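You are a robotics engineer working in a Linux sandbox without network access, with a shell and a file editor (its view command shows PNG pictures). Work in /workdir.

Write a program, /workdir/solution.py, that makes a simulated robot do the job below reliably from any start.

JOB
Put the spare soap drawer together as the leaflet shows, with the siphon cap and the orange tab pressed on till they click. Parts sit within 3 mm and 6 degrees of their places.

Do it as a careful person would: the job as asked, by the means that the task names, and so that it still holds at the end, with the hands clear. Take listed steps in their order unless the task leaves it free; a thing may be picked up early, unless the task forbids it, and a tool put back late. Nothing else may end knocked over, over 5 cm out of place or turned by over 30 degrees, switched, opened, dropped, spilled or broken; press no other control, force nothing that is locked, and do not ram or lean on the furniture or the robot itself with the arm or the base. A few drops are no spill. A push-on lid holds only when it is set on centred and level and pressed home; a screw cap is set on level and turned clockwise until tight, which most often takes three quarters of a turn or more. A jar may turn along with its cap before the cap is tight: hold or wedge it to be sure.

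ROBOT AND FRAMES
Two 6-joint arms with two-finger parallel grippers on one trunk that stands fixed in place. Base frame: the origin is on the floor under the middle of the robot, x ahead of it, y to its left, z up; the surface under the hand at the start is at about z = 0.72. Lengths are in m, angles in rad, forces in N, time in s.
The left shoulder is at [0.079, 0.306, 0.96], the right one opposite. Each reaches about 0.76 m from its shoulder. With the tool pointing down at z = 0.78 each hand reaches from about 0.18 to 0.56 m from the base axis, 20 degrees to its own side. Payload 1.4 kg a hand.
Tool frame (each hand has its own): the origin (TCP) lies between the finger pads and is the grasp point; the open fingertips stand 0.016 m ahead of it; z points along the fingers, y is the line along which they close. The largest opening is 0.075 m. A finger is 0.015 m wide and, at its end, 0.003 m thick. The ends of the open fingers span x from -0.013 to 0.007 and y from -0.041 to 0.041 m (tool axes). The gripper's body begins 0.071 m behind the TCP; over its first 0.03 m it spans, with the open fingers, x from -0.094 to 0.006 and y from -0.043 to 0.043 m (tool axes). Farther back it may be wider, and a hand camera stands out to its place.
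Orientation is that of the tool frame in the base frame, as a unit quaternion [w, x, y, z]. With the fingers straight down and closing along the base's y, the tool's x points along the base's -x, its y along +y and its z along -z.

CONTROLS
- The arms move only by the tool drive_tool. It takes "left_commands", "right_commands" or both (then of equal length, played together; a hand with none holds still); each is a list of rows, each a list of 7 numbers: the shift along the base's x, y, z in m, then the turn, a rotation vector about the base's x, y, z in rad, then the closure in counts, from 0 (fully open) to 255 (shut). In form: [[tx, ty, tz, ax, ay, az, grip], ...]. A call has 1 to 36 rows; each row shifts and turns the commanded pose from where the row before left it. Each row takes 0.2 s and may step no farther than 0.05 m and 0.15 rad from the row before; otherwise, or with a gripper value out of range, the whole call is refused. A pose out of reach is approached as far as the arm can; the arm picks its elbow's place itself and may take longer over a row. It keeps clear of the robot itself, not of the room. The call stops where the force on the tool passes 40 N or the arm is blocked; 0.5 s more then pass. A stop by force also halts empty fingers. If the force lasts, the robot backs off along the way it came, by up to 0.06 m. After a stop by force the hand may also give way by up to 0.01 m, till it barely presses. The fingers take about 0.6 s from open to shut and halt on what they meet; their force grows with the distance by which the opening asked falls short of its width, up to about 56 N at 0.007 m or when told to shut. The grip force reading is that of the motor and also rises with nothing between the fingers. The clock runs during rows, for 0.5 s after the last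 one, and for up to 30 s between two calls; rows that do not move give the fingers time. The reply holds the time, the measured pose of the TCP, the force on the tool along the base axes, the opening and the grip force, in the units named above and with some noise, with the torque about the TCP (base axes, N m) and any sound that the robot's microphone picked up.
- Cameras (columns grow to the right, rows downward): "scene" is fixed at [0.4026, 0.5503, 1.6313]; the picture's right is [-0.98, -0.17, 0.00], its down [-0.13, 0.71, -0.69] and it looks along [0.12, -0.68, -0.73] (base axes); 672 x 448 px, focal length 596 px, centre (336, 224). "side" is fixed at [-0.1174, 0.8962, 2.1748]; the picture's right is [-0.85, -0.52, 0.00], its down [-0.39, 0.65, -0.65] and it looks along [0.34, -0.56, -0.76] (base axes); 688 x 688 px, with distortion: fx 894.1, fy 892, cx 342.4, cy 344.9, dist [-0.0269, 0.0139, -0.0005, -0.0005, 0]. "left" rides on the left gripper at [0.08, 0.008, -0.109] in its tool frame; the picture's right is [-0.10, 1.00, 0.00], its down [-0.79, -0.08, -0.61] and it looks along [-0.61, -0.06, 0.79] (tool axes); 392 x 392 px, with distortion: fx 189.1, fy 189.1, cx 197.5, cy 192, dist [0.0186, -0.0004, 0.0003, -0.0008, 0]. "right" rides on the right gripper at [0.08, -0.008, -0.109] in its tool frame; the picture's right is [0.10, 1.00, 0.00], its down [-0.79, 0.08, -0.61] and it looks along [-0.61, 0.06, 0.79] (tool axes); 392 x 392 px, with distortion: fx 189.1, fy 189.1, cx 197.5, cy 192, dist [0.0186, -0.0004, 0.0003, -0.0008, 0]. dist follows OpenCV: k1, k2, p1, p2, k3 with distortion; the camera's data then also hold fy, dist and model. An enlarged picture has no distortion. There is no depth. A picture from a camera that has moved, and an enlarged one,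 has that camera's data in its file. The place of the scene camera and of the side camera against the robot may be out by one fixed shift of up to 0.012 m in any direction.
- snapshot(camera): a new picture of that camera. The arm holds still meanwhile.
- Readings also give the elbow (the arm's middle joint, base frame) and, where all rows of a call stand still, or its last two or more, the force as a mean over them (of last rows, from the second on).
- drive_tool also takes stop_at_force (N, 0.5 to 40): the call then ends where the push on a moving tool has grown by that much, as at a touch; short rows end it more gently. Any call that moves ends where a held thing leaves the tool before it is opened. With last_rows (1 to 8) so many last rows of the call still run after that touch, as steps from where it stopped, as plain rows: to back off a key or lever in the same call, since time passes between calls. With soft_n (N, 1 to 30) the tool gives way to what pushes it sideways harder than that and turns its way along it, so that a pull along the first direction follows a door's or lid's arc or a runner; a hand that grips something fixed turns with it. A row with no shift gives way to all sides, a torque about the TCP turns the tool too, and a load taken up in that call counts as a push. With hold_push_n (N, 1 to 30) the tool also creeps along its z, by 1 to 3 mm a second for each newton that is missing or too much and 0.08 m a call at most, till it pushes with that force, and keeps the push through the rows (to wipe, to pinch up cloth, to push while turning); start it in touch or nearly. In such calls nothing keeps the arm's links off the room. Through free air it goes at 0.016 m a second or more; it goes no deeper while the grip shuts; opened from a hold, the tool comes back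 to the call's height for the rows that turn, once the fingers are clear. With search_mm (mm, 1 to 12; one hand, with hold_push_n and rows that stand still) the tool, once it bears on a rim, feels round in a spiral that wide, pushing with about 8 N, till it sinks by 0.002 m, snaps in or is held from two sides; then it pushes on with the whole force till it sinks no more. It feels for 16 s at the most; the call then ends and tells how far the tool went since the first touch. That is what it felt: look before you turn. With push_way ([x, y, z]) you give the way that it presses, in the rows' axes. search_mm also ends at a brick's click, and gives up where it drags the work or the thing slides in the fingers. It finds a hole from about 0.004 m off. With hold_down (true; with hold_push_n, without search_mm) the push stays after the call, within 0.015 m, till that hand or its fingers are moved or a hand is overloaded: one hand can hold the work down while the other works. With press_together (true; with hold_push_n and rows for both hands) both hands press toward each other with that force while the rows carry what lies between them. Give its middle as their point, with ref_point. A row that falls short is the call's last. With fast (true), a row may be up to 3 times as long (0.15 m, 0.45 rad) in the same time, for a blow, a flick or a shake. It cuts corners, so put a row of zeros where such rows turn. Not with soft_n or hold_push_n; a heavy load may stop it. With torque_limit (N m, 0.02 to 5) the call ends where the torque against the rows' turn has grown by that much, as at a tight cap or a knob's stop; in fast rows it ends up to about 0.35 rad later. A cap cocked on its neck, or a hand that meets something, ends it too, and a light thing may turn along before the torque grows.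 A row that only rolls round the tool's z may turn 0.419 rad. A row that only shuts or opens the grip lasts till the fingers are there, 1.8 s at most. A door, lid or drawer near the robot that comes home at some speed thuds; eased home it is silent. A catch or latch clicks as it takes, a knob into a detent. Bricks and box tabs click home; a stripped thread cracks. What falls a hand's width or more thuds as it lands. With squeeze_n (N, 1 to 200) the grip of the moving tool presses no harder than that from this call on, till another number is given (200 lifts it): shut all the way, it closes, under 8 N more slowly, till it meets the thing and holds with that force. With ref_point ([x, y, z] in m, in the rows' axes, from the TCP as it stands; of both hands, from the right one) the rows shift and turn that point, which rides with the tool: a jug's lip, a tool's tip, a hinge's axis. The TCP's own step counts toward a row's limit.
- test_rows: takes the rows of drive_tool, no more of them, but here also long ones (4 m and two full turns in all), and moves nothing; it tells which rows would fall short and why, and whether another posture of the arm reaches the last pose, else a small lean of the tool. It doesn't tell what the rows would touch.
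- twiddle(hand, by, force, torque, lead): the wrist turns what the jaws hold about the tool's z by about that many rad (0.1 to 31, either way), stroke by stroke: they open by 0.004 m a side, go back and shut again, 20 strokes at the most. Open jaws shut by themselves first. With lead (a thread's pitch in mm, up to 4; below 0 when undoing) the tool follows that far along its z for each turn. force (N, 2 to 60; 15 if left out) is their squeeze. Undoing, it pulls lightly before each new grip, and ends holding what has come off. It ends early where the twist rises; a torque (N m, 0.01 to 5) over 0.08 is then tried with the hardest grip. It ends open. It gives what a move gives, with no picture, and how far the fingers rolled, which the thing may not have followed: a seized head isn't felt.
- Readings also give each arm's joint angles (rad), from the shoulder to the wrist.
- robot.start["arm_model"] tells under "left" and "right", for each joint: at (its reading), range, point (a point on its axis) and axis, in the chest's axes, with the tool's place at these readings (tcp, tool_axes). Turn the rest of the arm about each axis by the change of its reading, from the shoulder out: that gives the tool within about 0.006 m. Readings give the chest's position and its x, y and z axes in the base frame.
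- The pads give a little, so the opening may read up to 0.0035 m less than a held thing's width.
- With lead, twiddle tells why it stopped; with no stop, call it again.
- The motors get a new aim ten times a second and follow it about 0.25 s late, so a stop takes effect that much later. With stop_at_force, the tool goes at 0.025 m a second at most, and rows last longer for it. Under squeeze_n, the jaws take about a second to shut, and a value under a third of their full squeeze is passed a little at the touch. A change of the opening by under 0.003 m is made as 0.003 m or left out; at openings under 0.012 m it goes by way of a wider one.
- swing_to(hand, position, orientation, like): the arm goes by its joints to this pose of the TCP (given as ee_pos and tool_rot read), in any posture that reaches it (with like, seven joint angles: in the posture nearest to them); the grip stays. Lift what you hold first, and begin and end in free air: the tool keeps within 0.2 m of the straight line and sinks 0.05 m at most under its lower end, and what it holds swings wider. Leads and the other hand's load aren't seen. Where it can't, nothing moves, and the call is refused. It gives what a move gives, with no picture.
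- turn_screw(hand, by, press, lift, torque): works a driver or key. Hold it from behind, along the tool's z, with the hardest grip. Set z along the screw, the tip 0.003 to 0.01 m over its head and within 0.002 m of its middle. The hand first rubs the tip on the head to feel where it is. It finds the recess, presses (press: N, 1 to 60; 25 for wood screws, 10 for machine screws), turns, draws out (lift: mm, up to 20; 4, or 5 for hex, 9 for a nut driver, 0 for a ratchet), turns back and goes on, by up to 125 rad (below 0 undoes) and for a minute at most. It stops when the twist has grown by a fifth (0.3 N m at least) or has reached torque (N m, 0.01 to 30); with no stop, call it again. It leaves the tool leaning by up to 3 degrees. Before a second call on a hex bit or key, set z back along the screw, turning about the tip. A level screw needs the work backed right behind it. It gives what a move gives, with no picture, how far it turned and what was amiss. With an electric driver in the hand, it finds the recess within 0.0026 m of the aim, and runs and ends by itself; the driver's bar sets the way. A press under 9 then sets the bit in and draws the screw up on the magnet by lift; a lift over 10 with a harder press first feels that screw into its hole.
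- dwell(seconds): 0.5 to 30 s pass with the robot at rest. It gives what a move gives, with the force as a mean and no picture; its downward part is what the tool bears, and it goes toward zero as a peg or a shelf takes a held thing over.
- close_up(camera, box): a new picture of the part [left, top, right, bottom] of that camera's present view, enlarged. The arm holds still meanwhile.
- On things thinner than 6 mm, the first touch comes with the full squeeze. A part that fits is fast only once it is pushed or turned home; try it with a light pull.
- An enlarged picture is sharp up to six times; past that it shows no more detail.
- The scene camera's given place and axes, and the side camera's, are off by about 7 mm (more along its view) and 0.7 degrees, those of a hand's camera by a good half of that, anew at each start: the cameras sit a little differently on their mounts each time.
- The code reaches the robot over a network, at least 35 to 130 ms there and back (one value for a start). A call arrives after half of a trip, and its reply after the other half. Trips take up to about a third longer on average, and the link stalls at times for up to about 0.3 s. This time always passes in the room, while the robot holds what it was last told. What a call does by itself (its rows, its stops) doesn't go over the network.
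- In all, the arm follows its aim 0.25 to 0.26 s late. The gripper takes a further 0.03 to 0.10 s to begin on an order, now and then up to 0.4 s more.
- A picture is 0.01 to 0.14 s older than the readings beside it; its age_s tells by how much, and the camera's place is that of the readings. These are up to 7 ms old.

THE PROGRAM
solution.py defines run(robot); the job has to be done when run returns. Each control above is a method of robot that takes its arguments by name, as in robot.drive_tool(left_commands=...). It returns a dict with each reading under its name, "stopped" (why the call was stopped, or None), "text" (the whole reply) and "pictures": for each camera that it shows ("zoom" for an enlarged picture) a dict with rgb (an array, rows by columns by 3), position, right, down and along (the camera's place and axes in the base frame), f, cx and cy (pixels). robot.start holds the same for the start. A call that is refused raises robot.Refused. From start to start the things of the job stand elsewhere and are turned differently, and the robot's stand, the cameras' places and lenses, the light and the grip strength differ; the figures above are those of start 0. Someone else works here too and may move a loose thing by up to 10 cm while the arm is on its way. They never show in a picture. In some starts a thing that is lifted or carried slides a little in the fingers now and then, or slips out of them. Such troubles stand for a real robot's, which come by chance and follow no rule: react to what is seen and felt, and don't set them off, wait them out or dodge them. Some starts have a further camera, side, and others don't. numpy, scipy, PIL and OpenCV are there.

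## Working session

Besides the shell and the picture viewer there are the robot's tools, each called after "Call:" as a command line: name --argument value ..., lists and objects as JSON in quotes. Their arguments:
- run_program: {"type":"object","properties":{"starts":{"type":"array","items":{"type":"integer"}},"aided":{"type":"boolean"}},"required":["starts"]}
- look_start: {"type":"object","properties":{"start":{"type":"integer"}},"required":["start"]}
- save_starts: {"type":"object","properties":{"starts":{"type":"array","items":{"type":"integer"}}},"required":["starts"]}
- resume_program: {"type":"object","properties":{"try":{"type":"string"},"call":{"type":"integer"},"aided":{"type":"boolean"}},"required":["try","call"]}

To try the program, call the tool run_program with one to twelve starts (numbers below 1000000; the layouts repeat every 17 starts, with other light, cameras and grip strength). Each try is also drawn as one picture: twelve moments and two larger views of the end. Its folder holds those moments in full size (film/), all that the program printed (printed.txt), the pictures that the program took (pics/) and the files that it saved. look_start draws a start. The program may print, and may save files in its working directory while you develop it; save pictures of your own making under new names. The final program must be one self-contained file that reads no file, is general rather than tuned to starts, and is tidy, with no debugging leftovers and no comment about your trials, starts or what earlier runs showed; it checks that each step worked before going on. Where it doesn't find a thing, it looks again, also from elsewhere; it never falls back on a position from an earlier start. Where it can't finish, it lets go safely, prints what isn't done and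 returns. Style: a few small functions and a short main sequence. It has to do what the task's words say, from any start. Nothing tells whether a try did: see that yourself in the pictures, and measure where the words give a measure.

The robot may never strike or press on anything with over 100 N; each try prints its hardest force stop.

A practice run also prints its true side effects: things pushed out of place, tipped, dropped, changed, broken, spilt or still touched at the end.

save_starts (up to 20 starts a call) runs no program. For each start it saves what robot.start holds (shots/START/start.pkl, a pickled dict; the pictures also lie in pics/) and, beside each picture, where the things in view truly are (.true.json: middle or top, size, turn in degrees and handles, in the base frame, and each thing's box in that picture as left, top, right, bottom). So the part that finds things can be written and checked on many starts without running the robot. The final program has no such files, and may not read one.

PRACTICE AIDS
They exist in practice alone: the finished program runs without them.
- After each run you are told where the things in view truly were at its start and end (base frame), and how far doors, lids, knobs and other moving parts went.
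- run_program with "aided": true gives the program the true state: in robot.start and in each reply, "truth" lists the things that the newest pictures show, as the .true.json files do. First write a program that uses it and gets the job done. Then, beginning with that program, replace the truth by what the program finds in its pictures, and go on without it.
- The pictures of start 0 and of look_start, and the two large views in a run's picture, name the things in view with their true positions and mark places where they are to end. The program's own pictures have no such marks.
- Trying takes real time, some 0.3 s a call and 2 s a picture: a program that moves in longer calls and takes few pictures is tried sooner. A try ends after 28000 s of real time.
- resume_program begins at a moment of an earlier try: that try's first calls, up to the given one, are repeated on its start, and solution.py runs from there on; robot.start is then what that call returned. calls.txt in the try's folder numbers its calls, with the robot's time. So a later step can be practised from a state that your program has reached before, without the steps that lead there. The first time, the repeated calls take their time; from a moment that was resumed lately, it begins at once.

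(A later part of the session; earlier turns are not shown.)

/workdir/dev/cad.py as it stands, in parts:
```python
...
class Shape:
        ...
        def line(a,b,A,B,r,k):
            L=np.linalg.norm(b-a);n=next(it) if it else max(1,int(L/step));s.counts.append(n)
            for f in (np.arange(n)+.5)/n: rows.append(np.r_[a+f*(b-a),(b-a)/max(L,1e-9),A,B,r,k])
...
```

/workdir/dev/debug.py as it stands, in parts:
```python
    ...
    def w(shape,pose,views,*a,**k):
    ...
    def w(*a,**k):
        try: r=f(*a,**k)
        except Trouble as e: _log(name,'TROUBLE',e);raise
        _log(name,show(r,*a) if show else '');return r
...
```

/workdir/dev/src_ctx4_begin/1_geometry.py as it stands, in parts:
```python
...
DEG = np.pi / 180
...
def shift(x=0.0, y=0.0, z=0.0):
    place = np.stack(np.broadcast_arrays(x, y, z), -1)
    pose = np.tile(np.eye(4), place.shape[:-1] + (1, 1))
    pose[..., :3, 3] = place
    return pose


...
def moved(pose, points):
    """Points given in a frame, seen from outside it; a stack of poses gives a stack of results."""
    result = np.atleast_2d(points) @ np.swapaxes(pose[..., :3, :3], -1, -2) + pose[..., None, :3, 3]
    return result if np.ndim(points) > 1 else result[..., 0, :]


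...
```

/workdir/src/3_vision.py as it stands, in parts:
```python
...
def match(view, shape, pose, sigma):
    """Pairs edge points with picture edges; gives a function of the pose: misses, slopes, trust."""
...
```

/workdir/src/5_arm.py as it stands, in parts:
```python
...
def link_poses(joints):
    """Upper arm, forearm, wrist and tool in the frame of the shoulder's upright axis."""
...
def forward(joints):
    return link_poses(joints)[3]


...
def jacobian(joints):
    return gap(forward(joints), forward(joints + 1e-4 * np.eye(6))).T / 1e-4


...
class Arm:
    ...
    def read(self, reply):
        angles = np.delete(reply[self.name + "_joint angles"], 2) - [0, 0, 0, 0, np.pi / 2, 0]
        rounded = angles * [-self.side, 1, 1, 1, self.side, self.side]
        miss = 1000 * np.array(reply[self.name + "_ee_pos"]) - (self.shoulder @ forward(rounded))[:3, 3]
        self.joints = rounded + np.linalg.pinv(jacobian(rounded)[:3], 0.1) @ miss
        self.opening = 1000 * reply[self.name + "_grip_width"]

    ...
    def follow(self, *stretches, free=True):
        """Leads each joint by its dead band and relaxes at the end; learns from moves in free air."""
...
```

```bash
cd /workdir; cat > dev/lg.sh <<'E'
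#!/bin/bash
# usage: lg.sh run [level] ; level 0 = outline, 1 = + LOAD/line_up, 2 = everything but fits
f=/workdir/runs/$1/log.txt
case ${2:-0} in
0) grep -v -E "#[0-9]+ |learn|^\[[0-9]+\]   |LOAD|>> (find|plan_step|check_seat|let_go)" $f;;
1) grep -v -E "#[0-9]+ |learn|  glide|  grip|  sink_to|>> (find|plan_step|check_seat)" $f;;
2) grep -v -E "#[0-9]+ |learn" $f;;
3) cat $f;;
esac | awk -v a=${3:-0} -v b=${4:-99999} '{if(match($0,/^\[[0-9]+\]/)) n=substr($0,2,RLENGTH-2)+0; if(n>=a&&n<=b) print}' | sed -e 's/  */ /g' | cut -c1-190
E
chmod +x dev/lg.sh; dev/lg.sh 019_start12 1; echo; dev/lg.sh 019_start3 0
```

```text
[44] << find grid [349.2 -40.23 10.25] err [ 0.88 1.06 -0.75] 180.3
[62] << find gate [-220.52 -169.64 30.97] err [-0.33 0.07 0.97] -0.6
[66] << find cap [ 69.68 -190.91 8.99] err [-0.38 1.01 0.99] 253.7
[69] << find cup [182.92 -14.11 26.85] err [ 1.43 0.4 -1.15] -0.0
[73] << find tab [ -29.51 -235.99 5.46] err [-0.13 -0.2 0.46] 180.2
[77] << find panel [-314.6 -20.59 35.05] err [-1.09 0.03 1.05] -0.5
[81] << find sieve [-323.68 -202.48 32.07] err [-0.59 0.89 1.07] 180.3
[81] << plan_step left tilt 33 w 12.0 cost 1.4 None q [-0.19 0.18 2.6 -0.25 0.09 0.18]
[81] >> pick gate
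[94] LOAD gate dheld [ 1.4 0.4 -1.5 -0.5 0.2 0.2] vs entry [-170.4 -190.2 -25. 1.6 -0.4 89.7] open 11.2
[94] >> seat left
[101] LOAD gate dheld [ 0.1 0.2 -2.8 -0.1 1.4 -0.3] vs entry [-1.7 3.1 38.3 0.6 1.5 0.4] open 11.2
[103] line_up calls 1 miss 0.47 h 5.0 q [-0.29 1.06 0.81 1.01 -0.59 -1.19]
[107] LOAD gate dheld [ 0.5 -0.2 2. 0.2 -0.3 0.2] vs entry [ 2.6 2.8 5.5 0.9 -0.5 -0.4] open 11.2
[112] line_up calls 5 miss 0.11 h 6.1 q [-0.29 1.06 0.8 1.01 -0.59 -1.18]
[116] LOAD gate dheld [-0. -0.1 0. 0.1 0. -0. ] vs entry [ 1.3 2.2 6.2 0.5 -0.4 -0.1] open 11.2
[122] LOAD gate dheld [-0.1 0. 0.1 0. -0.1 0. ] vs entry [ 0.3 -0.1 -8.8 -0.9 -0.1 -0.2] open 11.2
[123] >> let_go left
[129] << check_seat gate MISFIT [ 0.6 0.1 0.6 0.1 -1.5 0.4]
[131] << plan_step left tilt 51 w 24.0 cost 2.7 None q [ 0.63 0.27 2.49 0.32 -0.93 -1.57]
[131] >> pick sieve
[146] LOAD sieve dheld [-0.1 0.8 -0.1 -0.7 0.1 0.4] vs entry [-381.2 -271.2 -23.5 -0.3 1. -57. ] open 23.2
[146] >> seat left
[153] LOAD sieve dheld [-0.1 0.1 0.2 -0.4 -0.1 0.2] vs entry [ 0.3 1.5 34.4 0.2 0.7 -0.1] open 23.2
[170] line_up calls 16 miss 0.17 h 6.3 q [-0.61 1. 1.04 0.26 0.45 0.45]
[174] LOAD sieve dheld [-0. -0.1 -0.1 0.2 -0. -0.1] vs entry [ 1.1 2.4 6.5 0.6 -0.5 0. ] open 23.2
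[179] line_up calls 5 miss 0.22 h 6.0 q [-0.61 1. 1.04 0.27 0.45 0.45]
[183] LOAD sieve dheld [ 0. -0. 0.1 0.1 0. 0. ] vs entry [ 1.1 1. 6.4 0.3 -0.4 -0.2] open 23.2
[188] LOAD sieve dheld [-0.2 -0.2 0. 0.2 -0.1 -0.2] vs entry [-0.5 -0.6 -7.2 -0.4 0. -0.1] open 23.2
[189] >> let_go left
[195] << check_seat sieve MISFIT [ 0.3 -0.3 0.9 0.1 -0.1 -0. ]
[197] >> check_heading cup
[200] << plan_step right tilt 12 w 48.8 cost 6.2 [ -30.43 -163.86 0. ] q [ 0.3 1.14 0.86 0.99 -0.1 -0.51]
[200] >> pick cup
[214] LOAD cup dheld [-0.1 -0.1 -0. 0. -0. -0.1] vs entry [178.3 8. -37.9 -1.3 2.2 162.9] open 48.4
[214] >> set_down right
[219] LOAD cup dheld [ 0. 0. -0.2 -0.1 0. 0. ] vs entry [ -36.2 -135.7 28.7 0. -0.2 -90.4] open 48.4
[224] >> let_go right
[229] << plan_step left tilt 18 w 48.8 cost 2.1 None q [-0.61 0.58 1.84 0.48 -0.29 -0.9 ]
[229] >> pick cup
[244] LOAD cup dheld [ 0.1 -0.2 -0.1 0.2 -0. 0.1] vs entry [ -40.9 -140.6 -30. -1.9 -0.3 -90.7] open 48.4
[244] >> seat left
[250] LOAD cup dheld [ 0.2 0.2 -0.4 -0.1 -0.1 0.1] vs entry [-1.1 1.5 33.3 0.2 0.4 0.3] open 48.4
[252] line_up calls 1 miss 0.47 h 4.7 q [-0.54 0.98 0.91 0.94 0.14 0.56]
[256] LOAD cup dheld [ 0. 0.1 0.1 -0.1 0. -0. ] vs entry [ 1.3 2.4 4.8 0.6 -0.3 0. ] open 48.4
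[258] line_up calls 2 miss 0.30 h 5.3 q [-0.54 0.98 0.91 0.94 0.14 0.56]
[262] LOAD cup dheld [-0. 0. -0. -0. -0. 0.] vs entry [ 0.9 1.9 5.3 0.6 -0.3 0. ] open 48.4
[267] LOAD cup dheld [-0. 0. 0. -0. -0. 0.] vs entry [-0.6 -0.6 -7.2 -0.4 0.3 -0. ] open 48.4
[268] >> let_go left
[274] << check_seat cup MISFIT [-0.4 -0.4 0.9 -0.1 0.3 0.1]
[276] >> check_heading cap
[280] << plan_step left tilt 70 w 16.0 cost 4.4 None q [-1.14 0.86 2.33 -1.11 0.8 0.42]
[280] >> pick cap
[290] TEXT ["left hand out of reach, approached as far as the arm can: row 5 (row 5: the arm would meet the robot's body; short by 0.004 m and 0.017 rad)"]
[291] TEXT ["left hand out of reach, approached as far as the arm can: row 1 (row 1: the arm would meet the robot's body; short by 0.013 m and 0.035 rad)"]
[292] TEXT ["left hand out of reach, approached as far as the arm can: row 1 (row 1: the arm would meet the robot's body; short by 0.011 m and 0.017 rad)"]
[293] TEXT ["left hand out of reach, approached as far as the arm can: row 1 (row 1: the arm would meet the robot's body; short by 0.012 m and 0.017 rad)"]
[294] TEXT ["left hand out of reach, approached as far as the arm can: row 1 (row 1: the arm would meet the robot's body; short by 0.012 m and 0.017 rad)"]
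[296] TEXT ["left hand out of reach, approached as far as the arm can: row 1 (row 1: the arm would meet the robot's body; short by 0.01 m and 0.017 rad)"]
[297] TEXT ["left hand out of reach, approached as far as the arm can: row 1 (row 1: the arm would meet the robot's body; short by 0.009 m and 0.017 rad)"]
[298] TEXT ["left hand out of reach, approached as far as the arm can: row 1 (row 1: the arm would meet the robot's body; short by 0.011 m and 0.017 rad)"]
[299] TEXT ["left hand out of reach, approached as far as the arm can: row 1 (row 1: the arm would meet the robot's body; short by 0.012 m and 0.017 rad)"]
[300] TEXT ["left hand out of reach, approached as far as the arm can: row 1 (row 1: the arm would meet the robot's body; short by 0.011 m and 0.017 rad)"]
[302] TEXT ["left hand out of reach, approached as far as the arm can: row 1 (row 1: the arm would meet the robot's body; short by 0.007 m and 0.017 rad)"]
[303] TEXT ["left hand out of reach, approached as far as the arm can: row 1 (row 1: the arm would meet the robot's body; short by 0.006 m and 0.0 rad)"]
[304] TEXT ["left hand out of reach, approached as far as the arm can: row 1 (row 1: the arm would meet the robot's body; short by 0.012 m and 0.017 rad)"]
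[305] TEXT ["left hand out of reach, approached as far as the arm can: row 1 (row 1: the arm would meet the robot's body; short by 0.011 m and 0.017 rad)"]
[306] TEXT ["left hand out of reach, approached as far as the arm can: row 1 (row 1: the arm would meet the robot's body; short by 0.012 m and 0.017 rad)"]
[308] TEXT ["left hand out of reach, approached as far as the arm can: row 1 (row 1: the arm would meet the robot's body; short by 0.008 m and 0.017 rad)"]
[309] TEXT ["left hand out of reach, approached as far as the arm can: row 1 (row 1: the arm would meet the robot's body; short by 0.007 m and 0.0 rad)"]
[310] TEXT ["left hand out of reach, approached as far as the arm can: row 1 (row 1: the arm would meet the robot's body; short by 0.012 m and 0.017 rad)"]
[311] TEXT ["left hand out of reach, approached as far as the arm can: row 1 (row 1: the arm would meet the robot's body; short by 0.012 m and 0.017 rad)"]
[312] TEXT ["left hand out of reach, approached as far as the arm can: row 1 (row 1: the arm would meet the robot's body; short by 0.011 m and 0.017 rad)"]
[314] TEXT ["left hand out of reach, approached as far as the arm can: row 1 (row 1: the arm would meet the robot's body; short by 0.011 m and 0.035 rad)"]
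[315] TEXT ["left hand out of reach, approached as far as the arm can: row 1 (row 1: the arm would meet the robot's body; short by 0.011 m and 0.035 rad)"]
[316] TEXT ["left hand out of reach, approached as far as the arm can: row 1 (row 1: the arm would meet the robot's body; short by 0.012 m and 0.017 rad)"]
[317] TEXT ["left hand out of reach, approached as far as the arm can: row 1 (row 1: the arm would meet the robot's body; short by 0.012 m and 0.017 rad)"]
[318] TEXT ["left hand out of reach, approached as far as the arm can: row 1 (row 1: the arm would meet the robot's body; short by 0.011 m and 0.017 rad)"]
Trying again: the fingers did not close on the cap as planned.
[330] << find cap [ 68.13 -189.56 7.63] err [ 0.97 0.22 -0.37] 92.2
[330] >> check_heading cap
[332] << plan_step left tilt 68 w 16.0 cost 4.6 None q [-1.13 0.85 2.33 -1.06 0.79 0.44]
[332] >> pick cap
Trying again: the cap is not where it was.
[352] << find cap [ 67.12 -189.26 8.63] err [-0.04 0.52 0.63] -87.3
[352] >> check_heading cap
[354] << plan_step left tilt 70 w 16.0 cost 4.5 None q [-1.14 0.87 2.34 -1.15 0.8 0.4 ]
[354] >> pick cap
Trying again: the cap is not where it was.
[374] << find cap [ 67.13 -189.23 8.63] err [-0.03 0.54 0.63] -87.2
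[374] >> check_heading cap
[376] << plan_step left tilt 70 w 16.0 cost 4.5 None q [-1.14 0.87 2.34 -1.14 0.8 0.41]
[376] >> pick cap
[377] TEXT ["left hand out of reach, approached as far as the arm can: row 12 (row 12: the arm would meet the robot's body; short by 0.006 m and 0.035 rad)"]
[381] TEXT ["left hand out of reach, approached as far as the arm can: row 1 (row 1: the arm would meet the robot's body; short by 0.006 m and 0.035 rad)"]
[382] TEXT ["left hand out of reach, approached as far as the arm can: row 1 (row 1: the arm would meet the robot's body; short by 0.007 m and 0.017 rad)"]
[384] TEXT ["left hand out of reach, approached as far as the arm can: row 1 (row 1: the arm would meet the robot's body; short by 0.005 m and 0.017 rad)"]
Trying again: the cap is not where it was.
[395] TEXT ["left hand out of reach, approached as far as the arm can: row 6 (row 6: the arm would meet the robot's body; short by 0.011 m and 0.0 rad)"]
[396] TEXT ["left hand out of reach, approached as far as the arm can: row 1 (row 1: the arm would meet the robot's body; short by 0.019 m and 0.035 rad)"]
[401] << find cap [ 68.25 -189.49 7.62] err [ 1.09 0.29 -0.38] 93.0
[401] >> check_heading cap
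[402] TEXT ["left hand out of reach, approached as far as the arm can: row 1 (row 1: the arm would meet the robot's body; short by 0.006 m and 0.0 rad)"]
[403] TEXT ["left hand out of reach, approached as far as the arm can: row 1 (row 1: the arm would meet the robot's body; short by 0.016 m and 0.035 rad)"]
[405] TEXT ["left hand out of reach, approached as far as the arm can: row 1 (row 1: the arm would meet the robot's body; short by 0.01 m and 0.017 rad)"]
[406] TEXT ["left hand out of reach, approached as far as the arm can: row 1 (row 1: the arm would meet the robot's body; short by 0.01 m and 0.035 rad)"]
[408] TEXT ["left hand out of reach, approached as far as the arm can: row 1 (row 1: the arm would meet the robot's body; short by 0.01 m and 0.017 rad)"]
[409] TEXT ["left hand out of reach, approached as far as the arm can: row 1 (row 1: the arm would meet the robot's body; short by 0.018 m and 0.035 rad)"]
[411] TEXT ["left hand out of reach, approached as far as the arm can: row 1 (row 1: the arm would meet the robot's body; short by 0.009 m and 0.017 rad)"]
[412] TEXT ["left hand out of reach, approached as far as the arm can: row 1 (row 1: the arm would meet the robot's body; short by 0.01 m and 0.035 rad)"]
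Trying again: it is not plain which way round the cap is.
[415] >> check_heading cap
[416] TEXT ["left hand out of reach, approached as far as the arm can: row 1 (row 1: the arm would meet the robot's body; short by 0.01 m and 0.017 rad)"]
[417] TEXT ["left hand out of reach, approached as far as the arm can: row 1 (row 1: the arm would meet the robot's body; short by 0.017 m and 0.035 rad)"]
[419] TEXT ["left hand out of reach, approached as far as the arm can: row 1 (row 1: the arm would meet the robot's body; short by 0.009 m and 0.017 rad)"]
[420] TEXT ["left hand out of reach, approached as far as the arm can: row 1 (row 1: the arm would meet the robot's body; short by 0.009 m and 0.035 rad)"]
[422] TEXT ["left hand out of reach, approached as far as the arm can: row 1 (row 1: the arm would meet the robot's body; short by 0.009 m and 0.017 rad)"]
[423] TEXT ["left hand out of reach, approached as far as the arm can: row 1 (row 1: the arm would meet the robot's body; short by 0.018 m and 0.035 rad)"]
[425] TEXT ["left hand out of reach, approached as far as the arm can: row 1 (row 1: the arm would meet the robot's body; short by 0.01 m and 0.017 rad)"]
[426] TEXT ["left hand out of reach, approached as far as the arm can: row 1 (row 1: the arm would meet the robot's body; short by 0.017 m and 0.035 rad)"]
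Trying again: it is not plain which way round the cap is.
[429] >> check_heading cap
[430] TEXT ["left hand out of reach, approached as far as the arm can: row 1 (row 1: the arm would meet the robot's body; short by 0.01 m and 0.017 rad)"]
[431] TEXT ["left hand out of reach, approached as far as the arm can: row 1 (row 1: the arm would meet the robot's body; short by 0.016 m and 0.035 rad)"]
[433] TEXT ["left hand out of reach, approached as far as the arm can: row 1 (row 1: the arm would meet the robot's body; short by 0.01 m and 0.017 rad)"]
[434] TEXT ["left hand out of reach, approached as far as the arm can: row 1 (row 1: the arm would meet the robot's body; short by 0.018 m and 0.035 rad)"]
[436] TEXT ["left hand out of reach, approached as far as the arm can: row 1 (row 1: the arm would meet the robot's body; short by 0.01 m and 0.017 rad)"]
[437] TEXT ["left hand out of reach, approached as far as the arm can: row 1 (row 1: the arm would meet the robot's body; short by 0.01 m and 0.017 rad)"]
[439] TEXT ["left hand out of reach, approached as far as the arm can: row 1 (row 1: the arm would meet the robot's body; short by 0.01 m and 0.017 rad)"]
[440] TEXT ["left hand out of reach, approached as far as the arm can: row 1 (row 1: the arm would meet the robot's body; short by 0.018 m and 0.035 rad)"]
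Trying again: it is not plain which way round the cap is.
[443] >> check_heading cap
[444] TEXT ["left hand out of reach, approached as far as the arm can: row 1 (row 1: the arm would meet the robot's body; short by 0.01 m and 0.017 rad)"]
[445] TEXT ["left hand out of reach, approached as far as the arm can: row 1 (row 1: the arm would meet the robot's body; short by 0.01 m and 0.035 rad)"]
[447] TEXT ["left hand out of reach, approached as far as the arm can: row 1 (row 1: the arm would meet the robot's body; short by 0.01 m and 0.017 rad)"]
[448] TEXT ["left hand out of reach, approached as far as the arm can: row 1 (row 1: the arm would meet the robot's body; short by 0.017 m and 0.035 rad)"]
[450] TEXT ["left hand out of reach, approached as far as the arm can: row 1 (row 1: the arm would meet the robot's body; short by 0.01 m and 0.017 rad)"]
[451] TEXT ["left hand out of reach, approached as far as the arm can: row 1 (row 1: the arm would meet the robot's body; short by 0.009 m and 0.035 rad)"]
[453] TEXT ["left hand out of reach, approached as far as the arm can: row 1 (row 1: the arm would meet the robot's body; short by 0.009 m and 0.017 rad)"]
[454] TEXT ["left hand out of reach, approached as far as the arm can: row 1 (row 1: the arm would meet the robot's body; short by 0.016 m and 0.035 rad)"]
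Stopped: it is not plain which way round the cap is. Not done: cap, grid, tab, panel
[456] TEXT ["left hand out of reach, approached as far as the arm can: row 1 (row 1: the arm would meet the robot's body; short by 0.01 m and 0.017 rad)"]
[457] TEXT ["left hand out of reach, approached as far as the arm can: row 1 (row 1: the arm would meet the robot's body; short by 0.016 m and 0.035 rad)"]
real 1343 s, cpu 154, 458 calls

[41] << find grid [ 329.76 -211.37 10.45] err [-3.46 3.36 3.45] 180.5
[59] << find gate [-219.89 -170.22 30.3 ] err [ 0.29 -0.51 0.3 ] -0.1
[63] << find cap [370.86 -98.83 8.02] err [0.56 0.68 0.02] -10.8
[67] << find cup [158.11 -98.91 27.92] err [ 0.1 0.5 -0.08] 0.4
[71] << find tab [ 86.04 -195.09 7.34] err [ 0.12 -0.32 0.34] 180.2
[75] << find panel [-253.77 -36.73 34.64] err [-0.55 -0.94 0.64] -0.1
[79] << find sieve [-330.27 -229.2 31.71] err [ 0.12 -1.18 0.71] 180.1
[79] << plan_step left tilt 27 w 12.0 cost 1.3 None q [-0.34 0.18 2.55 -0.05 0.17 0.35]
[79] >> pick gate
[92] >> seat left
[126] << check_seat gate MISFIT [ 0.4 -0.1 0.6 0.2 -0.6 -0.1]
[128] << plan_step left tilt 0 w 12.0 cost 6.5 [-148.43 -119.81 0. ] q [ 0.1 0.26 2.38 0.49 0. -0.01]
[128] >> pick sieve
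[141] >> set_down left
[156] << plan_step left tilt 60 w 12.0 cost 2.2 None q [-0.1 0.46 2.47 -0.42 -0.91 -0.84]
[156] >> pick sieve
[169] >> seat left
[287] << check_seat sieve MISFIT [ 0.3 0.3 0.8 -0.2 0.5 0.1]
[289] >> check_heading cup
Trying again: it is not plain which way round the cup is.
[303] >> check_heading cup
[311] << plan_step right tilt 18 w 48.8 cost 2.5 None q [0.32 0.71 1.63 0.89 0.33 1.78]
[311] >> pick cup
[326] >> seat right
[374] << check_seat cup MISFIT [ 0.2 -0.1 0.9 -0.1 0. -0. ]
[376] >> check_heading cap
[378] << plan_step right tilt 18 w 16.0 cost 5.4 None q [-0.11 1.29 0.79 1.37 -0.07 0.22]
[378] >> pick cap
[389] << find cap [345.48 -45.13 7.52] err [ 0.37 -0.01 -0.48] 267.5
Trying again: something was moved meanwhile.
[391] >> check_heading cap
[393] << plan_step right tilt 1 w 41.0 cost 9.5 [ -32.23 -161.03 8. ] q [-0.19 0.93 1.41 0.79 0.02 -1.22]
[393] >> pick cap
[406] >> set_down right
[422] << plan_step left tilt 20 w 16.0 cost 4.7 None q [-1.09 0.84 1.7 0.64 0.33 -1.41]
[422] >> pick cap
[438] >> seat left
[460] << check_seat cap MISFIT [ 0.3 -0.1 3.4 0.4 -0.1 -0. ]
[462] >> press cap
[480] TEXT ['heard: snap']
[491] << check_seat cap MISFIT [-0.5 0.5 2.7 1.2 1.6 0.2]
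[493] >> press cap
[517] << check_seat cap MISFIT [-0.4 0.5 2.7 1.2 1.3 -0.1]
[519] >> press cap
[543] << check_seat cap MISFIT [-0.4 0.5 2.7 1.3 1.4 0.4]
[545] >> press cap
 w
 r=f(*a,**k)
 File "solution.py", line 1497, in press
 arm.grip(0, GRIP_FORCE)
 ~~~~~~~~^^^^^^^^^^^^^^^
 File "solution.py", line 1665, in w
 n=_G.get('calls',0);T=s.tool();r=f(s,*a,**k);_log(' ',name,'calls',_G.get('calls',0)-n,*show(s,T,*a,**k));return r
 ~^^^^^^^^^^
 File "solution.py", line 749, in grip
 self.play([self.aim] * 4, squeeze_n=force)
 ~~~~~~~~~^^^^^^^^^^^^^^^^^^^^^^^^^^^^^^^^^
 File "solution.py", line 1681, in _p
 try: _pl(s,*a,**k)
 ~~~^^^^^^^^^^
 File "solution.py", line 704, in play
 reply = self.robot.drive_tool(**{self.name + "_commands": rows[first:first + 36]}, **options)
 File "solution.py", line 1612, in call
 if _tm.time()-_G['t0']>_G.get('cap',2000): raise RuntimeError('time cap')
 ^^^^^^^^^^^^^^^^^^^^^^^^^^^^^^
RuntimeError: time cap

real 2004 s, cpu 124, 547 calls
```

```bash
cd /workdir && dev/lg.sh 019_start3 1 169 375 | cut -c1-130; ls runs/019_start12/ | grep -v '^f[0-9]'; ls runs/019_start12/pics | tail -5;  ls runs/019_start12/film
```

```text
[169] LOAD sieve dheld [ 0.4 0.4 -0. -0.3 -0.2 0.2] vs entry [-199.4 -187.5 -25.6 0.1 0.2 15.1] open 11.2
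[169] >> seat left
[175] LOAD sieve dheld [-0.4 -0.4 0.6 1.1 -0.1 0.6] vs entry [-4.1 2.3 38.6 0.1 1.5 -1.1] open 11.2
[178] line_up calls 2 miss 0.23 h 3.8 q [-0.4 1.16 0.86 0.4 -0.9 -0.76]
[182] LOAD sieve dheld [ 0.2 0.3 -0.5 -0.8 0.1 -0.6] vs entry [ 6.1 -0. -0.1 0.7 -1.8 1.2] open 11.2
[205] line_up calls 22 miss 0.59 h 2.4 q [-0.39 1.2 0.74 0.54 -0.9 -0.81]
[209] LOAD sieve dheld [ 5.3 0.2 1.1 -0.5 2.1 -0.1] vs entry [-1.1 0.7 -2.5 0.6 1.9 0.4] open 11.0
[261] line_up calls 51 miss 0.94 h 0.6 q [-0.38 1.18 0.78 0.49 -0.93 -0.8 ]
[265] LOAD sieve dheld [ 0.2 -0.4 -0.1 0.7 -0. -0.2] vs entry [-0.4 -1.2 0.5 -0.4 0.1 -0.4] open 11.0
[271] line_up calls 5 miss 0.27 h 5.9 q [-0.38 1.16 0.81 0.47 -0.92 -0.79]
[275] LOAD sieve dheld [ 0. 0.1 0.1 -0.1 0.1 0.2] vs entry [-0. 2.1 5.9 0.6 -0.2 0.2] open 11.0
[280] LOAD sieve dheld [-0.1 -0. 0. 0.1 0. 0. ] vs entry [-0.5 -0.5 -8.6 -0.2 0.4 0.1] open 11.0
[281] >> let_go left
[287] << check_seat sieve MISFIT [ 0.3 0.3 0.8 -0.2 0.5 0.1]
[289] >> check_heading cup
Trying again: it is not plain which way round the cup is.
[303] >> check_heading cup
[311] << plan_step right tilt 18 w 48.8 cost 2.5 None q [0.32 0.71 1.63 0.89 0.33 1.78]
[311] >> pick cup
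[326] LOAD cup dheld [-0. -0.1 -0. 0.1 -0. -0. ] vs entry [152.1 -75.8 -29.8 -0.7 1.2 119.4] open 48.5
[326] >> seat right
[332] LOAD cup dheld [ 0.2 0.2 -0.4 -0.2 -0.1 0.1] vs entry [ 0.1 1.7 30. 0.2 0.3 -0.5] open 48.5
[351] line_up calls 18 miss 0.52 h 2.8 q [ 0.61 1.01 0.88 0.99 -0.15 -0.57]
[354] LOAD cup dheld [ 0. 0. -0. -0. 0. -0.] vs entry [-1.7 -0. 3.2 0.2 0.2 0.1] open 48.5
[361] line_up calls 7 miss 0.48 h 3.6 q [ 0.61 1.01 0.88 0.99 -0.15 -0.57]
[364] LOAD cup dheld [ 0.1 -0. -0. 0. 0. 0. ] vs entry [-0.7 1.6 3.6 0.3 0.3 -0.1] open 48.5
[368] LOAD cup dheld [ 0. 0. 0.1 -0. 0. 0. ] vs entry [ 0.4 -0.5 -9.3 -0.6 -0.2 -0.1] open 48.5
[369] >> let_go right
[374] << check_seat cup MISFIT [ 0.2 -0.1 0.9 -0.1 0. -0. ]
calls.txt
film
film.png
follow.pkl
log.txt
pics
printed.txt
solution.py
480_zoom.png
483_zoom.json
483_zoom.png
486_zoom.json
486_zoom.png
00_0s.png
01_66s.png
02_133s.png
03_167s.png
04_256s.png
05_379s.png
06_469s.png
07_587s.png
08_647s.png
09_723s.png
10_767s.png
11_808s.png
```

View /workdir/runs/019_start12/film.png

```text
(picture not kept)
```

```bash
cd /workdir && cat > /tmp/c.py <<'E'
exec(open('/workdir/dev/lib.py').read())
F=pickle.load(open('runs/019_start12/follow.pkl','rb'))
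def pts(r):
    S=shift(60,300 if r['arm']=='left' else -300,960);u,f,w,t=link_poses(r['q'])
    return (S@w)[:3,3].round(),(S@w@shift(z=-74))[:3,3].round(),(S@t@shift(85,8,-120))[:3,3].round()
for r in F:
    if r['call']+1 in (282,283,288,290,291,318,377,381,395,396,402,403): print(r['call']+1,r['q'],*pts(r))
F=pickle.load(open('runs/019_start3/follow.pkl','rb'))
for r in F:
    if 208<=r['call']<262:
        mv=np.ptp(r['path'],axis=0)>0.05*DEG
        print(r['call']+1,r['who'][:4],' '.join('%5.2f'%e if m else '  .  ' for e,m in zip((r['path'][-1]-r['q'])/DEG,mv)),'|',r['sag']/DEG,r['band']/DEG if r['call']%10==0 else '')
E
python3 /tmp/c.py
```

```text
288 [-1.14  0.7   2.36 -0.92  0.79  0.44] [174.  55. 923.] [200.  -2. 883.] [195.   5. 746.]
290 [-1.12  0.75  2.37 -1.01  0.76  0.4 ] [175.  62. 910.] [203.   5. 872.] [200.  12. 735.]
291 [-1.12  0.75  2.37 -1.02  0.76  0.4 ] [175.  62. 909.] [203.   5. 871.] [200.  13. 734.]
318 [-1.12  0.75  2.38 -1.02  0.76  0.4 ] [175.  63. 909.] [203.   5. 871.] [200.  13. 734.]
377 [-1.12  0.19  2.38 -0.45  0.65  0.78] [ 170.   73. 1045.] [ 197.   17. 1006.] [172. -21. 876.]
381 [-1.12  0.19  2.38 -0.46  0.66  0.76] [ 170.   73. 1045.] [ 197.   16. 1006.] [174. -21. 876.]
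395 [-1.12  0.52  2.41 -0.66  0.71  0.61] [174.  64. 962.] [199.  13. 914.] [175.  14. 779.]
396 [-1.12  0.52  2.41 -0.65  0.7   0.61] [175.  64. 962.] [200.  14. 914.] [176.  16. 778.]
402 [-1.12  0.52  2.41 -0.63  0.7   0.61] [175.  65. 962.] [200.  15. 913.] [175.  18. 778.]
403 [-1.12  0.52  2.41 -0.63  0.7   0.61] [175.  65. 962.] [200.  15. 913.] [175.  18. 778.]
210 glid  0.14 -0.89  1.01 -0.62 -0.46 -0.12 | [ 0.   -0.32  0.28 -0.27 -0.18  0.07] 
211 sink   .   -1.11   .     .     .     .   | [ 0.   -0.32  0.28 -0.27 -0.18  0.07] [0.6  1.47 0.51 0.56 0.79 0.54]
212 run_   .     .     .     .    0.02   .   | [ 0.   -0.32  0.28 -0.27 -0.18  0.07] 
213 run_  0.03   .     .     .     .     .   | [ 0.   -0.32  0.28 -0.27 -0.18  0.07] 
214 run_   .     .     .     .     .   -0.14 | [ 0.   -0.32  0.28 -0.27 -0.18  0.07] 
215 run_  0.09   .     .     .     .     .   | [ 0.   -0.32  0.28 -0.27 -0.18  0.04] 
216 run_  0.00   .     .     .     .     .   | [ 0.   -0.32  0.28 -0.27 -0.18  0.04] 
217 run_   .   -0.11  0.62 -0.14   .     .   | [ 0.   -0.32  0.28 -0.27 -0.18  0.04] 
218 sink   .   -0.76   .     .     .     .   | [ 0.   -0.36  0.49 -0.32 -0.18  0.04] 
219 sink   .   -0.99   .     .     .     .   | [ 0.   -0.36  0.49 -0.32 -0.18  0.04] 
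220 sink   .   -0.99   .     .     .     .   | [ 0.   -0.36  0.49 -0.32 -0.18  0.04] 
221 run_  0.10   .     .     .     .     .   | [ 0.   -0.36  0.49 -0.32 -0.18  0.04] [0.6  1.46 0.57 0.58 0.79 0.5 ]
222 run_  0.16   .     .     .     .     .   | [ 0.   -0.36  0.49 -0.32 -0.18  0.04] 
223 run_  0.03   .     .     .     .     .   | [ 0.   -0.36  0.49 -0.32 -0.18  0.04] 
224 run_   .    0.14 -0.24  0.14   .     .   | [ 0.   -0.36  0.49 -0.32 -0.18  0.04] 
225 sink   .   -1.17   .     .     .     .   | [ 0.   -0.31  0.41 -0.27 -0.18  0.04] 
226 sink   .   -0.98   .     .     .     .   | [ 0.   -0.31  0.41 -0.27 -0.18  0.04] 
227 sink   .   -1.08   .     .     .     .   | [ 0.   -0.31  0.41 -0.27 -0.18  0.04] 
228 run_  0.21   .     .     .     .     .   | [ 0.   -0.31  0.41 -0.27 -0.18  0.04] 
229 run_  0.19   .     .     .     .     .   | [ 0.   -0.31  0.41 -0.27 -0.18  0.04] 
230 run_  0.14   .     .     .     .     .   | [ 0.   -0.31  0.41 -0.27 -0.18  0.04] 
231 run_  0.10   .     .     .     .     .   | [ 0.   -0.31  0.41 -0.27 -0.18  0.04] [0.6  1.48 0.55 0.56 0.79 0.5 ]
232 run_  0.14   .     .     .     .     .   | [ 0.   -0.31  0.41 -0.27 -0.18  0.04] 
233 run_  0.15   .     .     .     .     .   | [ 0.   -0.31  0.41 -0.27 -0.18  0.04] 
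234 run_  0.25   .     .     .     .     .   | [ 0.   -0.31  0.41 -0.27 -0.18  0.04] 
235 run_  0.16   .     .     .     .     .   | [ 0.   -0.31  0.41 -0.27 -0.18  0.04] 
236 run_  0.21   .     .     .     .     .   | [ 0.   -0.31  0.41 -0.27 -0.18  0.04] 
237 run_  0.15   .     .     .     .     .   | [ 0.   -0.31  0.41 -0.27 -0.18  0.04] 
238 run_   .    0.53 -0.39  0.39   .     .   | [ 0.   -0.31  0.41 -0.27 -0.18  0.04] 
239 sink   .   -1.06   .     .     .     .   | [ 0.   -0.12  0.27 -0.14 -0.18  0.04] 
240 sink   .   -0.98   .     .     .     .   | [ 0.   -0.12  0.27 -0.14 -0.18  0.04] 
241 run_  0.14   .     .     .     .     .   | [ 0.   -0.12  0.27 -0.14 -0.18  0.04] [0.6  1.53 0.51 0.52 0.79 0.5 ]
242 run_  0.11   .     .     .     .     .   | [ 0.   -0.12  0.27 -0.14 -0.18  0.04] 
243 run_  0.17   .     .     .     .     .   | [ 0.   -0.12  0.27 -0.14 -0.18  0.04] 
244 run_  0.19   .     .     .     .     .   | [ 0.   -0.12  0.27 -0.14 -0.18  0.04] 
245 run_  0.14   .     .     .     .     .   | [ 0.   -0.12  0.27 -0.14 -0.18  0.04] 
246 run_  0.14   .     .     .     .     .   | [ 0.   -0.12  0.27 -0.14 -0.18  0.04] 
247 run_  0.06   .     .     .     .     .   | [ 0.   -0.12  0.27 -0.14 -0.18  0.04] 
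248 run_  0.21   .     .     .     .     .   | [ 0.   -0.12  0.27 -0.14 -0.18  0.04] 
249 run_  0.15   .     .     .     .     .   | [ 0.   -0.12  0.27 -0.14 -0.18  0.04] 
250 run_  0.12   .     .     .     .     .   | [ 0.   -0.12  0.27 -0.14 -0.18  0.04] 
251 run_   .   -0.14  0.20 -0.05   .     .   | [ 0.   -0.12  0.27 -0.14 -0.18  0.04] [0.6  1.53 0.51 0.52 0.79 0.5 ]
252 sink   .   -1.16   .     .     .     .   | [ 0.   -0.17  0.34 -0.16 -0.18  0.04] 
253 sink   .   -0.66   .     .     .     .   | [ 0.   -0.17  0.34 -0.16 -0.18  0.04] 
254 run_  0.01   .     .     .     .     .   | [ 0.   -0.17  0.34 -0.16 -0.18  0.04] 
255 run_   .   -0.36 -0.36  0.31   .     .   | [ 0.   -0.17  0.34 -0.16 -0.18  0.04] 
256 sink   .   -0.40   .     .     .     .   | [ 0.   -0.3   0.22 -0.05 -0.18  0.04] 
257 run_  0.11   .     .     .     .     .   | [ 0.   -0.3   0.22 -0.05 -0.18  0.04] 
258 run_  0.22   .     .     .     .     .   | [ 0.   -0.3   0.22 -0.05 -0.18  0.04] 
259 run_  0.10   .     .     .     .     .   | [ 0.   -0.3   0.22 -0.05 -0.18  0.04] 
260 run_  0.01   .     .     .     .     .   | [ 0.   -0.3   0.22 -0.05 -0.18  0.04] 
261 run_   .    0.29 -1.22  0.77   .     .   | [ 0.   -0.3   0.22 -0.05 -0.18  0.04] [0.6  1.48 0.5  0.5  0.79 0.5 ]
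```

```bash
cd /workdir && cat > dev/leads.py <<'E'
exec(open('/workdir/dev/lib.py').read())
def grav(q):
    def U(q):
        u,f,w,t=link_poses(q)
        return 9.81e-3*(1.3*moved(u,[0,0,140])[...,2]+1.0*moved(f,[130,0,50])[...,2]+0.5*moved(w,[0,0,-50])[...,2]+0.9*moved(t,[-35,0,-110])[...,2])
    return (U(q+1e-4*np.eye(6))-U(q))/1e-4
def load(runs):
    R=[]
    for run in runs:
        for r in pickle.load(open(f'/workdir/runs/{run}/follow.pkl','rb')):
            if run=='019_start12' and r['call']>287: break
            p=r['path'];mv=np.ptp(p,axis=0)>0.05*DEG;ways=np.sign(np.diff(p,axis=0))
            for k in range(1,len(ways)): ways[k]=np.where(ways[k]==0,ways[k-1],ways[k])
            w=ways[-1];last=np.array([abs(p[-1,j]-p[np.r_[0,np.flatnonzero(ways[:,j]!=w[j])+1].max(),j]) for j in range(6)])
            up=forward(p[-1])[2,3]>forward(p[0])[2,3]+1
            R.append(dict(r,run=run,w=w,mv=mv,last=last/DEG,lead=(r['sag']+w*r['band']+p[-1]-r['q'])/DEG,err=(p[-1]-r['q'])/DEG,tau=grav(r['q']),ok=r['free'] or up,pace=abs(np.diff(p,axis=0)[-3:]).max(0)/DEG))
    return R
if __name__=='__main__':
    R=load(sys.argv[1:])
    import matplotlib;matplotlib.use('Agg')
E
cat > /tmp/c.py <<'E'
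__name__='x'
exec(open('/workdir/dev/leads.py').read())
R=load(['019_start12','019_start3'])
W,H=520,260;im=np.full((H*3,W*3,3),255,np.uint8)
for j in range(6):
    o=np.array([j%2*W*1.5,j//2*H]);T=np.array([r['tau'][j if j not in(0,5) else (1 if j==0 else 3)] for r in R]);lo,hi=T.min(),T.max()
    for y in range(-3,4): cv2.line(im,(int(o[0]),int(o[1]+H/2-y*38)),(int(o[0]+W*1.45),int(o[1]+H/2-y*38)),(220,220,220) if y else (0,0,0))
    cv2.putText(im,'J%d tau %.1f..%.1f'%(j+1,lo,hi),(int(o[0]+5),int(o[1]+14)),0,.5,(0,0,0))
    for r,t in zip(R,T):
        if r['ok'] and r['mv'][j] and r['last'][j]>.7:
            c={('019_start12','left'):(255,0,0),('019_start12','right'):(255,160,0),('019_start3','left'):(0,0,255),('019_start3','right'):(0,170,170)}[r['run'],r['arm']]
            p=(int(o[0]+10+(t-lo)/(hi-lo)*W*1.4),int(o[1]+H/2-r['lead'][j]*38))
            cv2.circle(im,p,2,c,-1) if r['w'][j]>0 else cv2.drawMarker(im,p,c,cv2.MARKER_TILTED_CROSS,5)
cv2.imwrite('m1.png',im[...,::-1])
E
python3 /tmp/c.py
```

```text
Traceback (most recent call last):
  File "/tmp/c.py", line 2, in <module>
    exec(open('/workdir/dev/leads.py').read())
    ~~~~^^^^^^^^^^^^^^^^^^^^^^^^^^^^^^^^^^^^^^
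  File "<string>", line 1, in <module>
  File "<string>", line 2, in <module>
  File "/workdir/src/4_parts.py", line 32, in <module>
    @dataclass(eq=False)
     ~~~~~~~~~^^^^^^^^^^
AttributeError: 'NoneType' object has no attribute '__dict__'. Did you mean: '__dir__'?
```

View /workdir/m1.png

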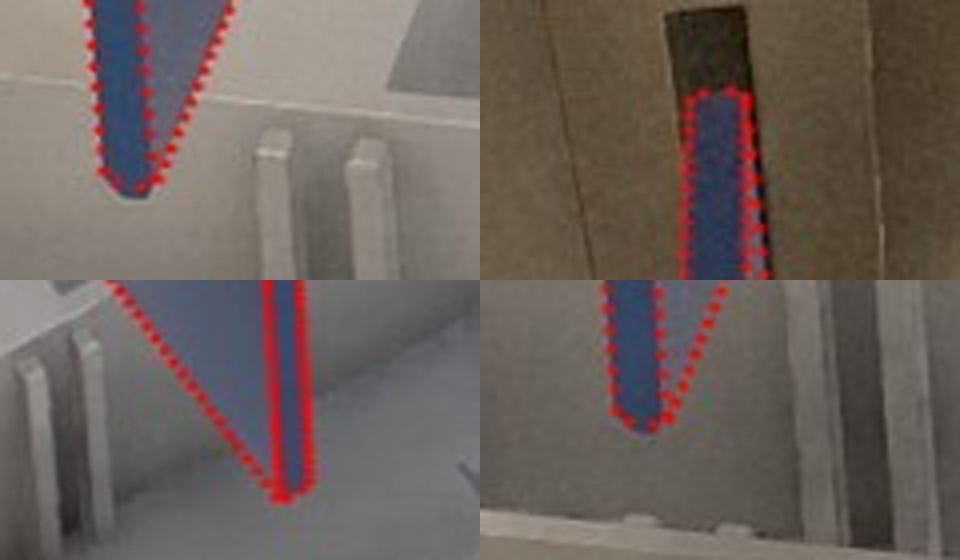

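```bash
cd /workdir && sed -i '/^if __name__/,$d' dev/leads.py && sed -i '1d' /tmp/c.py && python3 /tmp/c.py
```

```text
(no output)
```

View /workdir/m1.png

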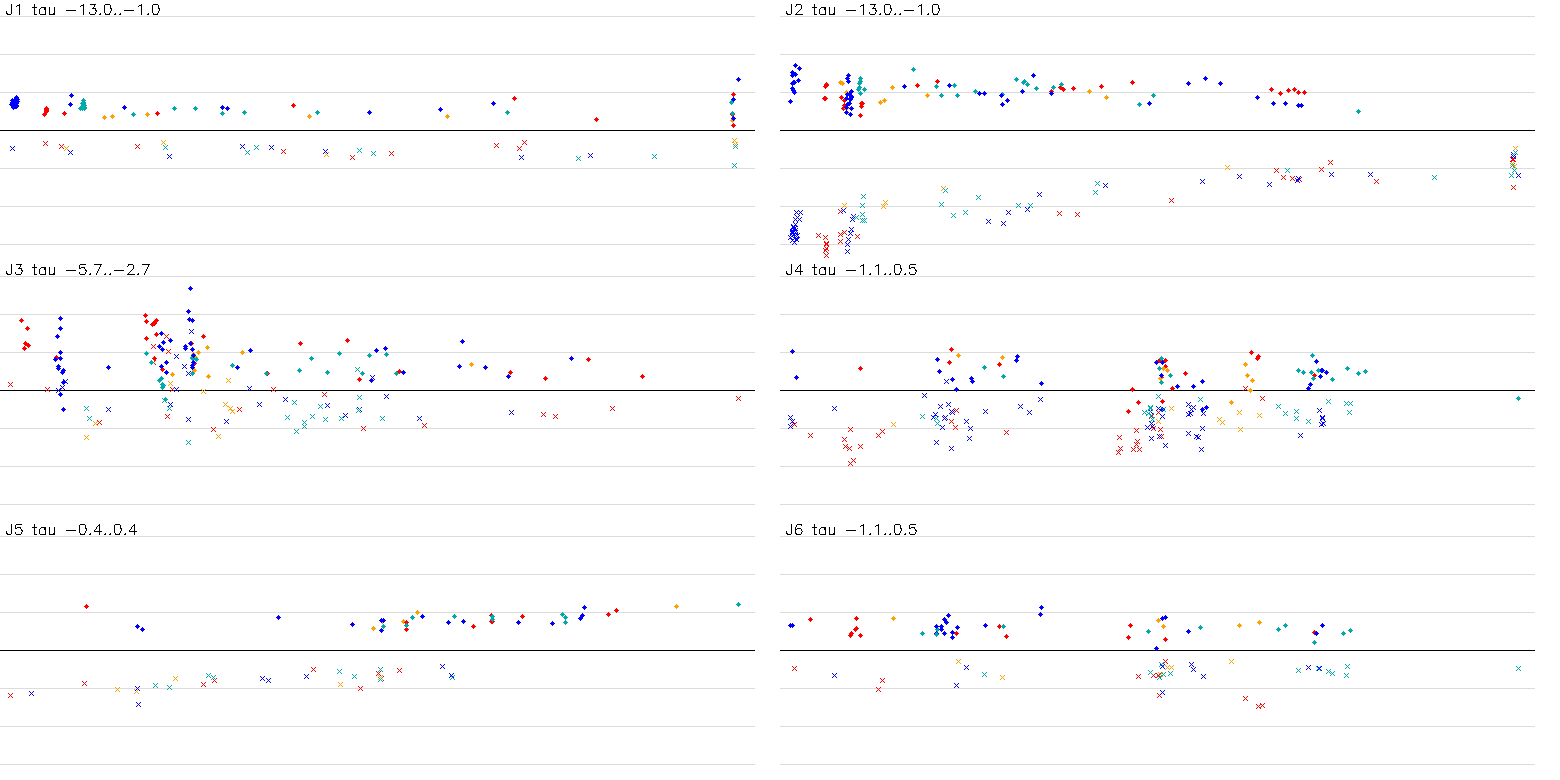

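```bash
cd /workdir && cat > /tmp/c.py <<'E'
exec(open('/workdir/dev/leads.py').read())
from scipy.optimize import minimize
R=load(['019_start12','019_start3'])
for r in R: r['J']=jacobian(r['q'])[:3]*DEG;r['reach']=norm(link_poses(r['q'])[2][:2,3])/500;r['rt']=norm(forward(r['q'])[:2,3])/500
def rep(E,name):
    E=np.array(E);w=np.array([r['who'] for r in R if r['ok']]);print(name,*['%s %.2f/%.2f'%(k,np.median(E[w==k]),np.percentile(E[w==k],90)) for k in ('run_in','glide','sink_to','cross')])
rep([norm(r['J']@(r['err']*r['mv'])) for r in R if r['ok']],'as run')
def sim(p,out=False):
    up,dn=p[:6],p[6:12];g=np.array([p[12],p[13],p[13],p[13],p[14],p[14]]);x=np.array([p[15],p[16],p[16],p[16],p[17],p[17]]);S={};E=[]
    for r in R:
        L=S.setdefault((r['run'],r['arm']),np.zeros((2,6)));k=(r['w']<0).astype(int);j=np.arange(6)
        base=np.array([up,dn]);base[1,1]-=p[18]*r['reach']**2;base[:,4]+=p[19]*r['q'][4];base[0,1]+=p[20]*r['reach']**2
        e=(r['lead']-(base+L)[k,j])*r['mv']
        e=np.where(r['w']*e>0,r['w']*np.minimum(abs(e),r['last']+.2),e)
        if r['ok']:
            E.append(norm(r['J']@e));e=e.clip(-1.5,1.5)*(r['last']>p[21]);L[k,j]+=g*e;L[1-k,j]+=x*e
    return E if out else np.mean(np.sqrt(np.array(E)**2+.3))
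p=np.array([.5,1,.7,.5,.75,.55,-.5,-.7,-.6,-.7,-.7,-.55,.5,.4,.4,0,.2,.1,2,0,0,.3]);rep(sim(p,True),'init')
r=minimize(lambda v:sim(np.r_[v,p[21]])+.02*((v-p[:21])**2).sum(),p[:21],method='L-BFGS-B',options=dict(maxiter=40));q=np.r_[r.x,p[21]];print(q);rep(sim(q,True),'opt')
for t in (0,.6,1): q[21]=t;rep(sim(q,True),t)
E
python3 /tmp/c.py
```

```text
as run run_in 1.19/2.54 glide 2.46/7.19 sink_to 10.41/14.40 cross 2.61/5.31
init run_in 0.63/2.42 glide 1.98/4.58 sink_to 1.78/4.13 cross 2.31/4.43
[ 0.36  0.51  0.74  0.45  0.56  0.55 -0.46 -1.   -0.63 -0.76 -0.61 -0.6   0.38  0.29  0.08  0.14  0.09 -0.04  1.37  0.08  0.61  0.3 ]
opt run_in 0.70/2.88 glide 2.05/4.05 sink_to 1.45/4.76 cross 1.61/3.12
0 run_in 0.61/2.75 glide 1.92/4.14 sink_to 1.45/4.76 cross 1.54/3.26
0.6 run_in 0.63/2.78 glide 2.04/4.11 sink_to 1.45/4.76 cross 1.65/3.11
1 run_in 1.66/2.88 glide 2.18/4.13 sink_to 1.51/4.78 cross 1.72/3.12
```

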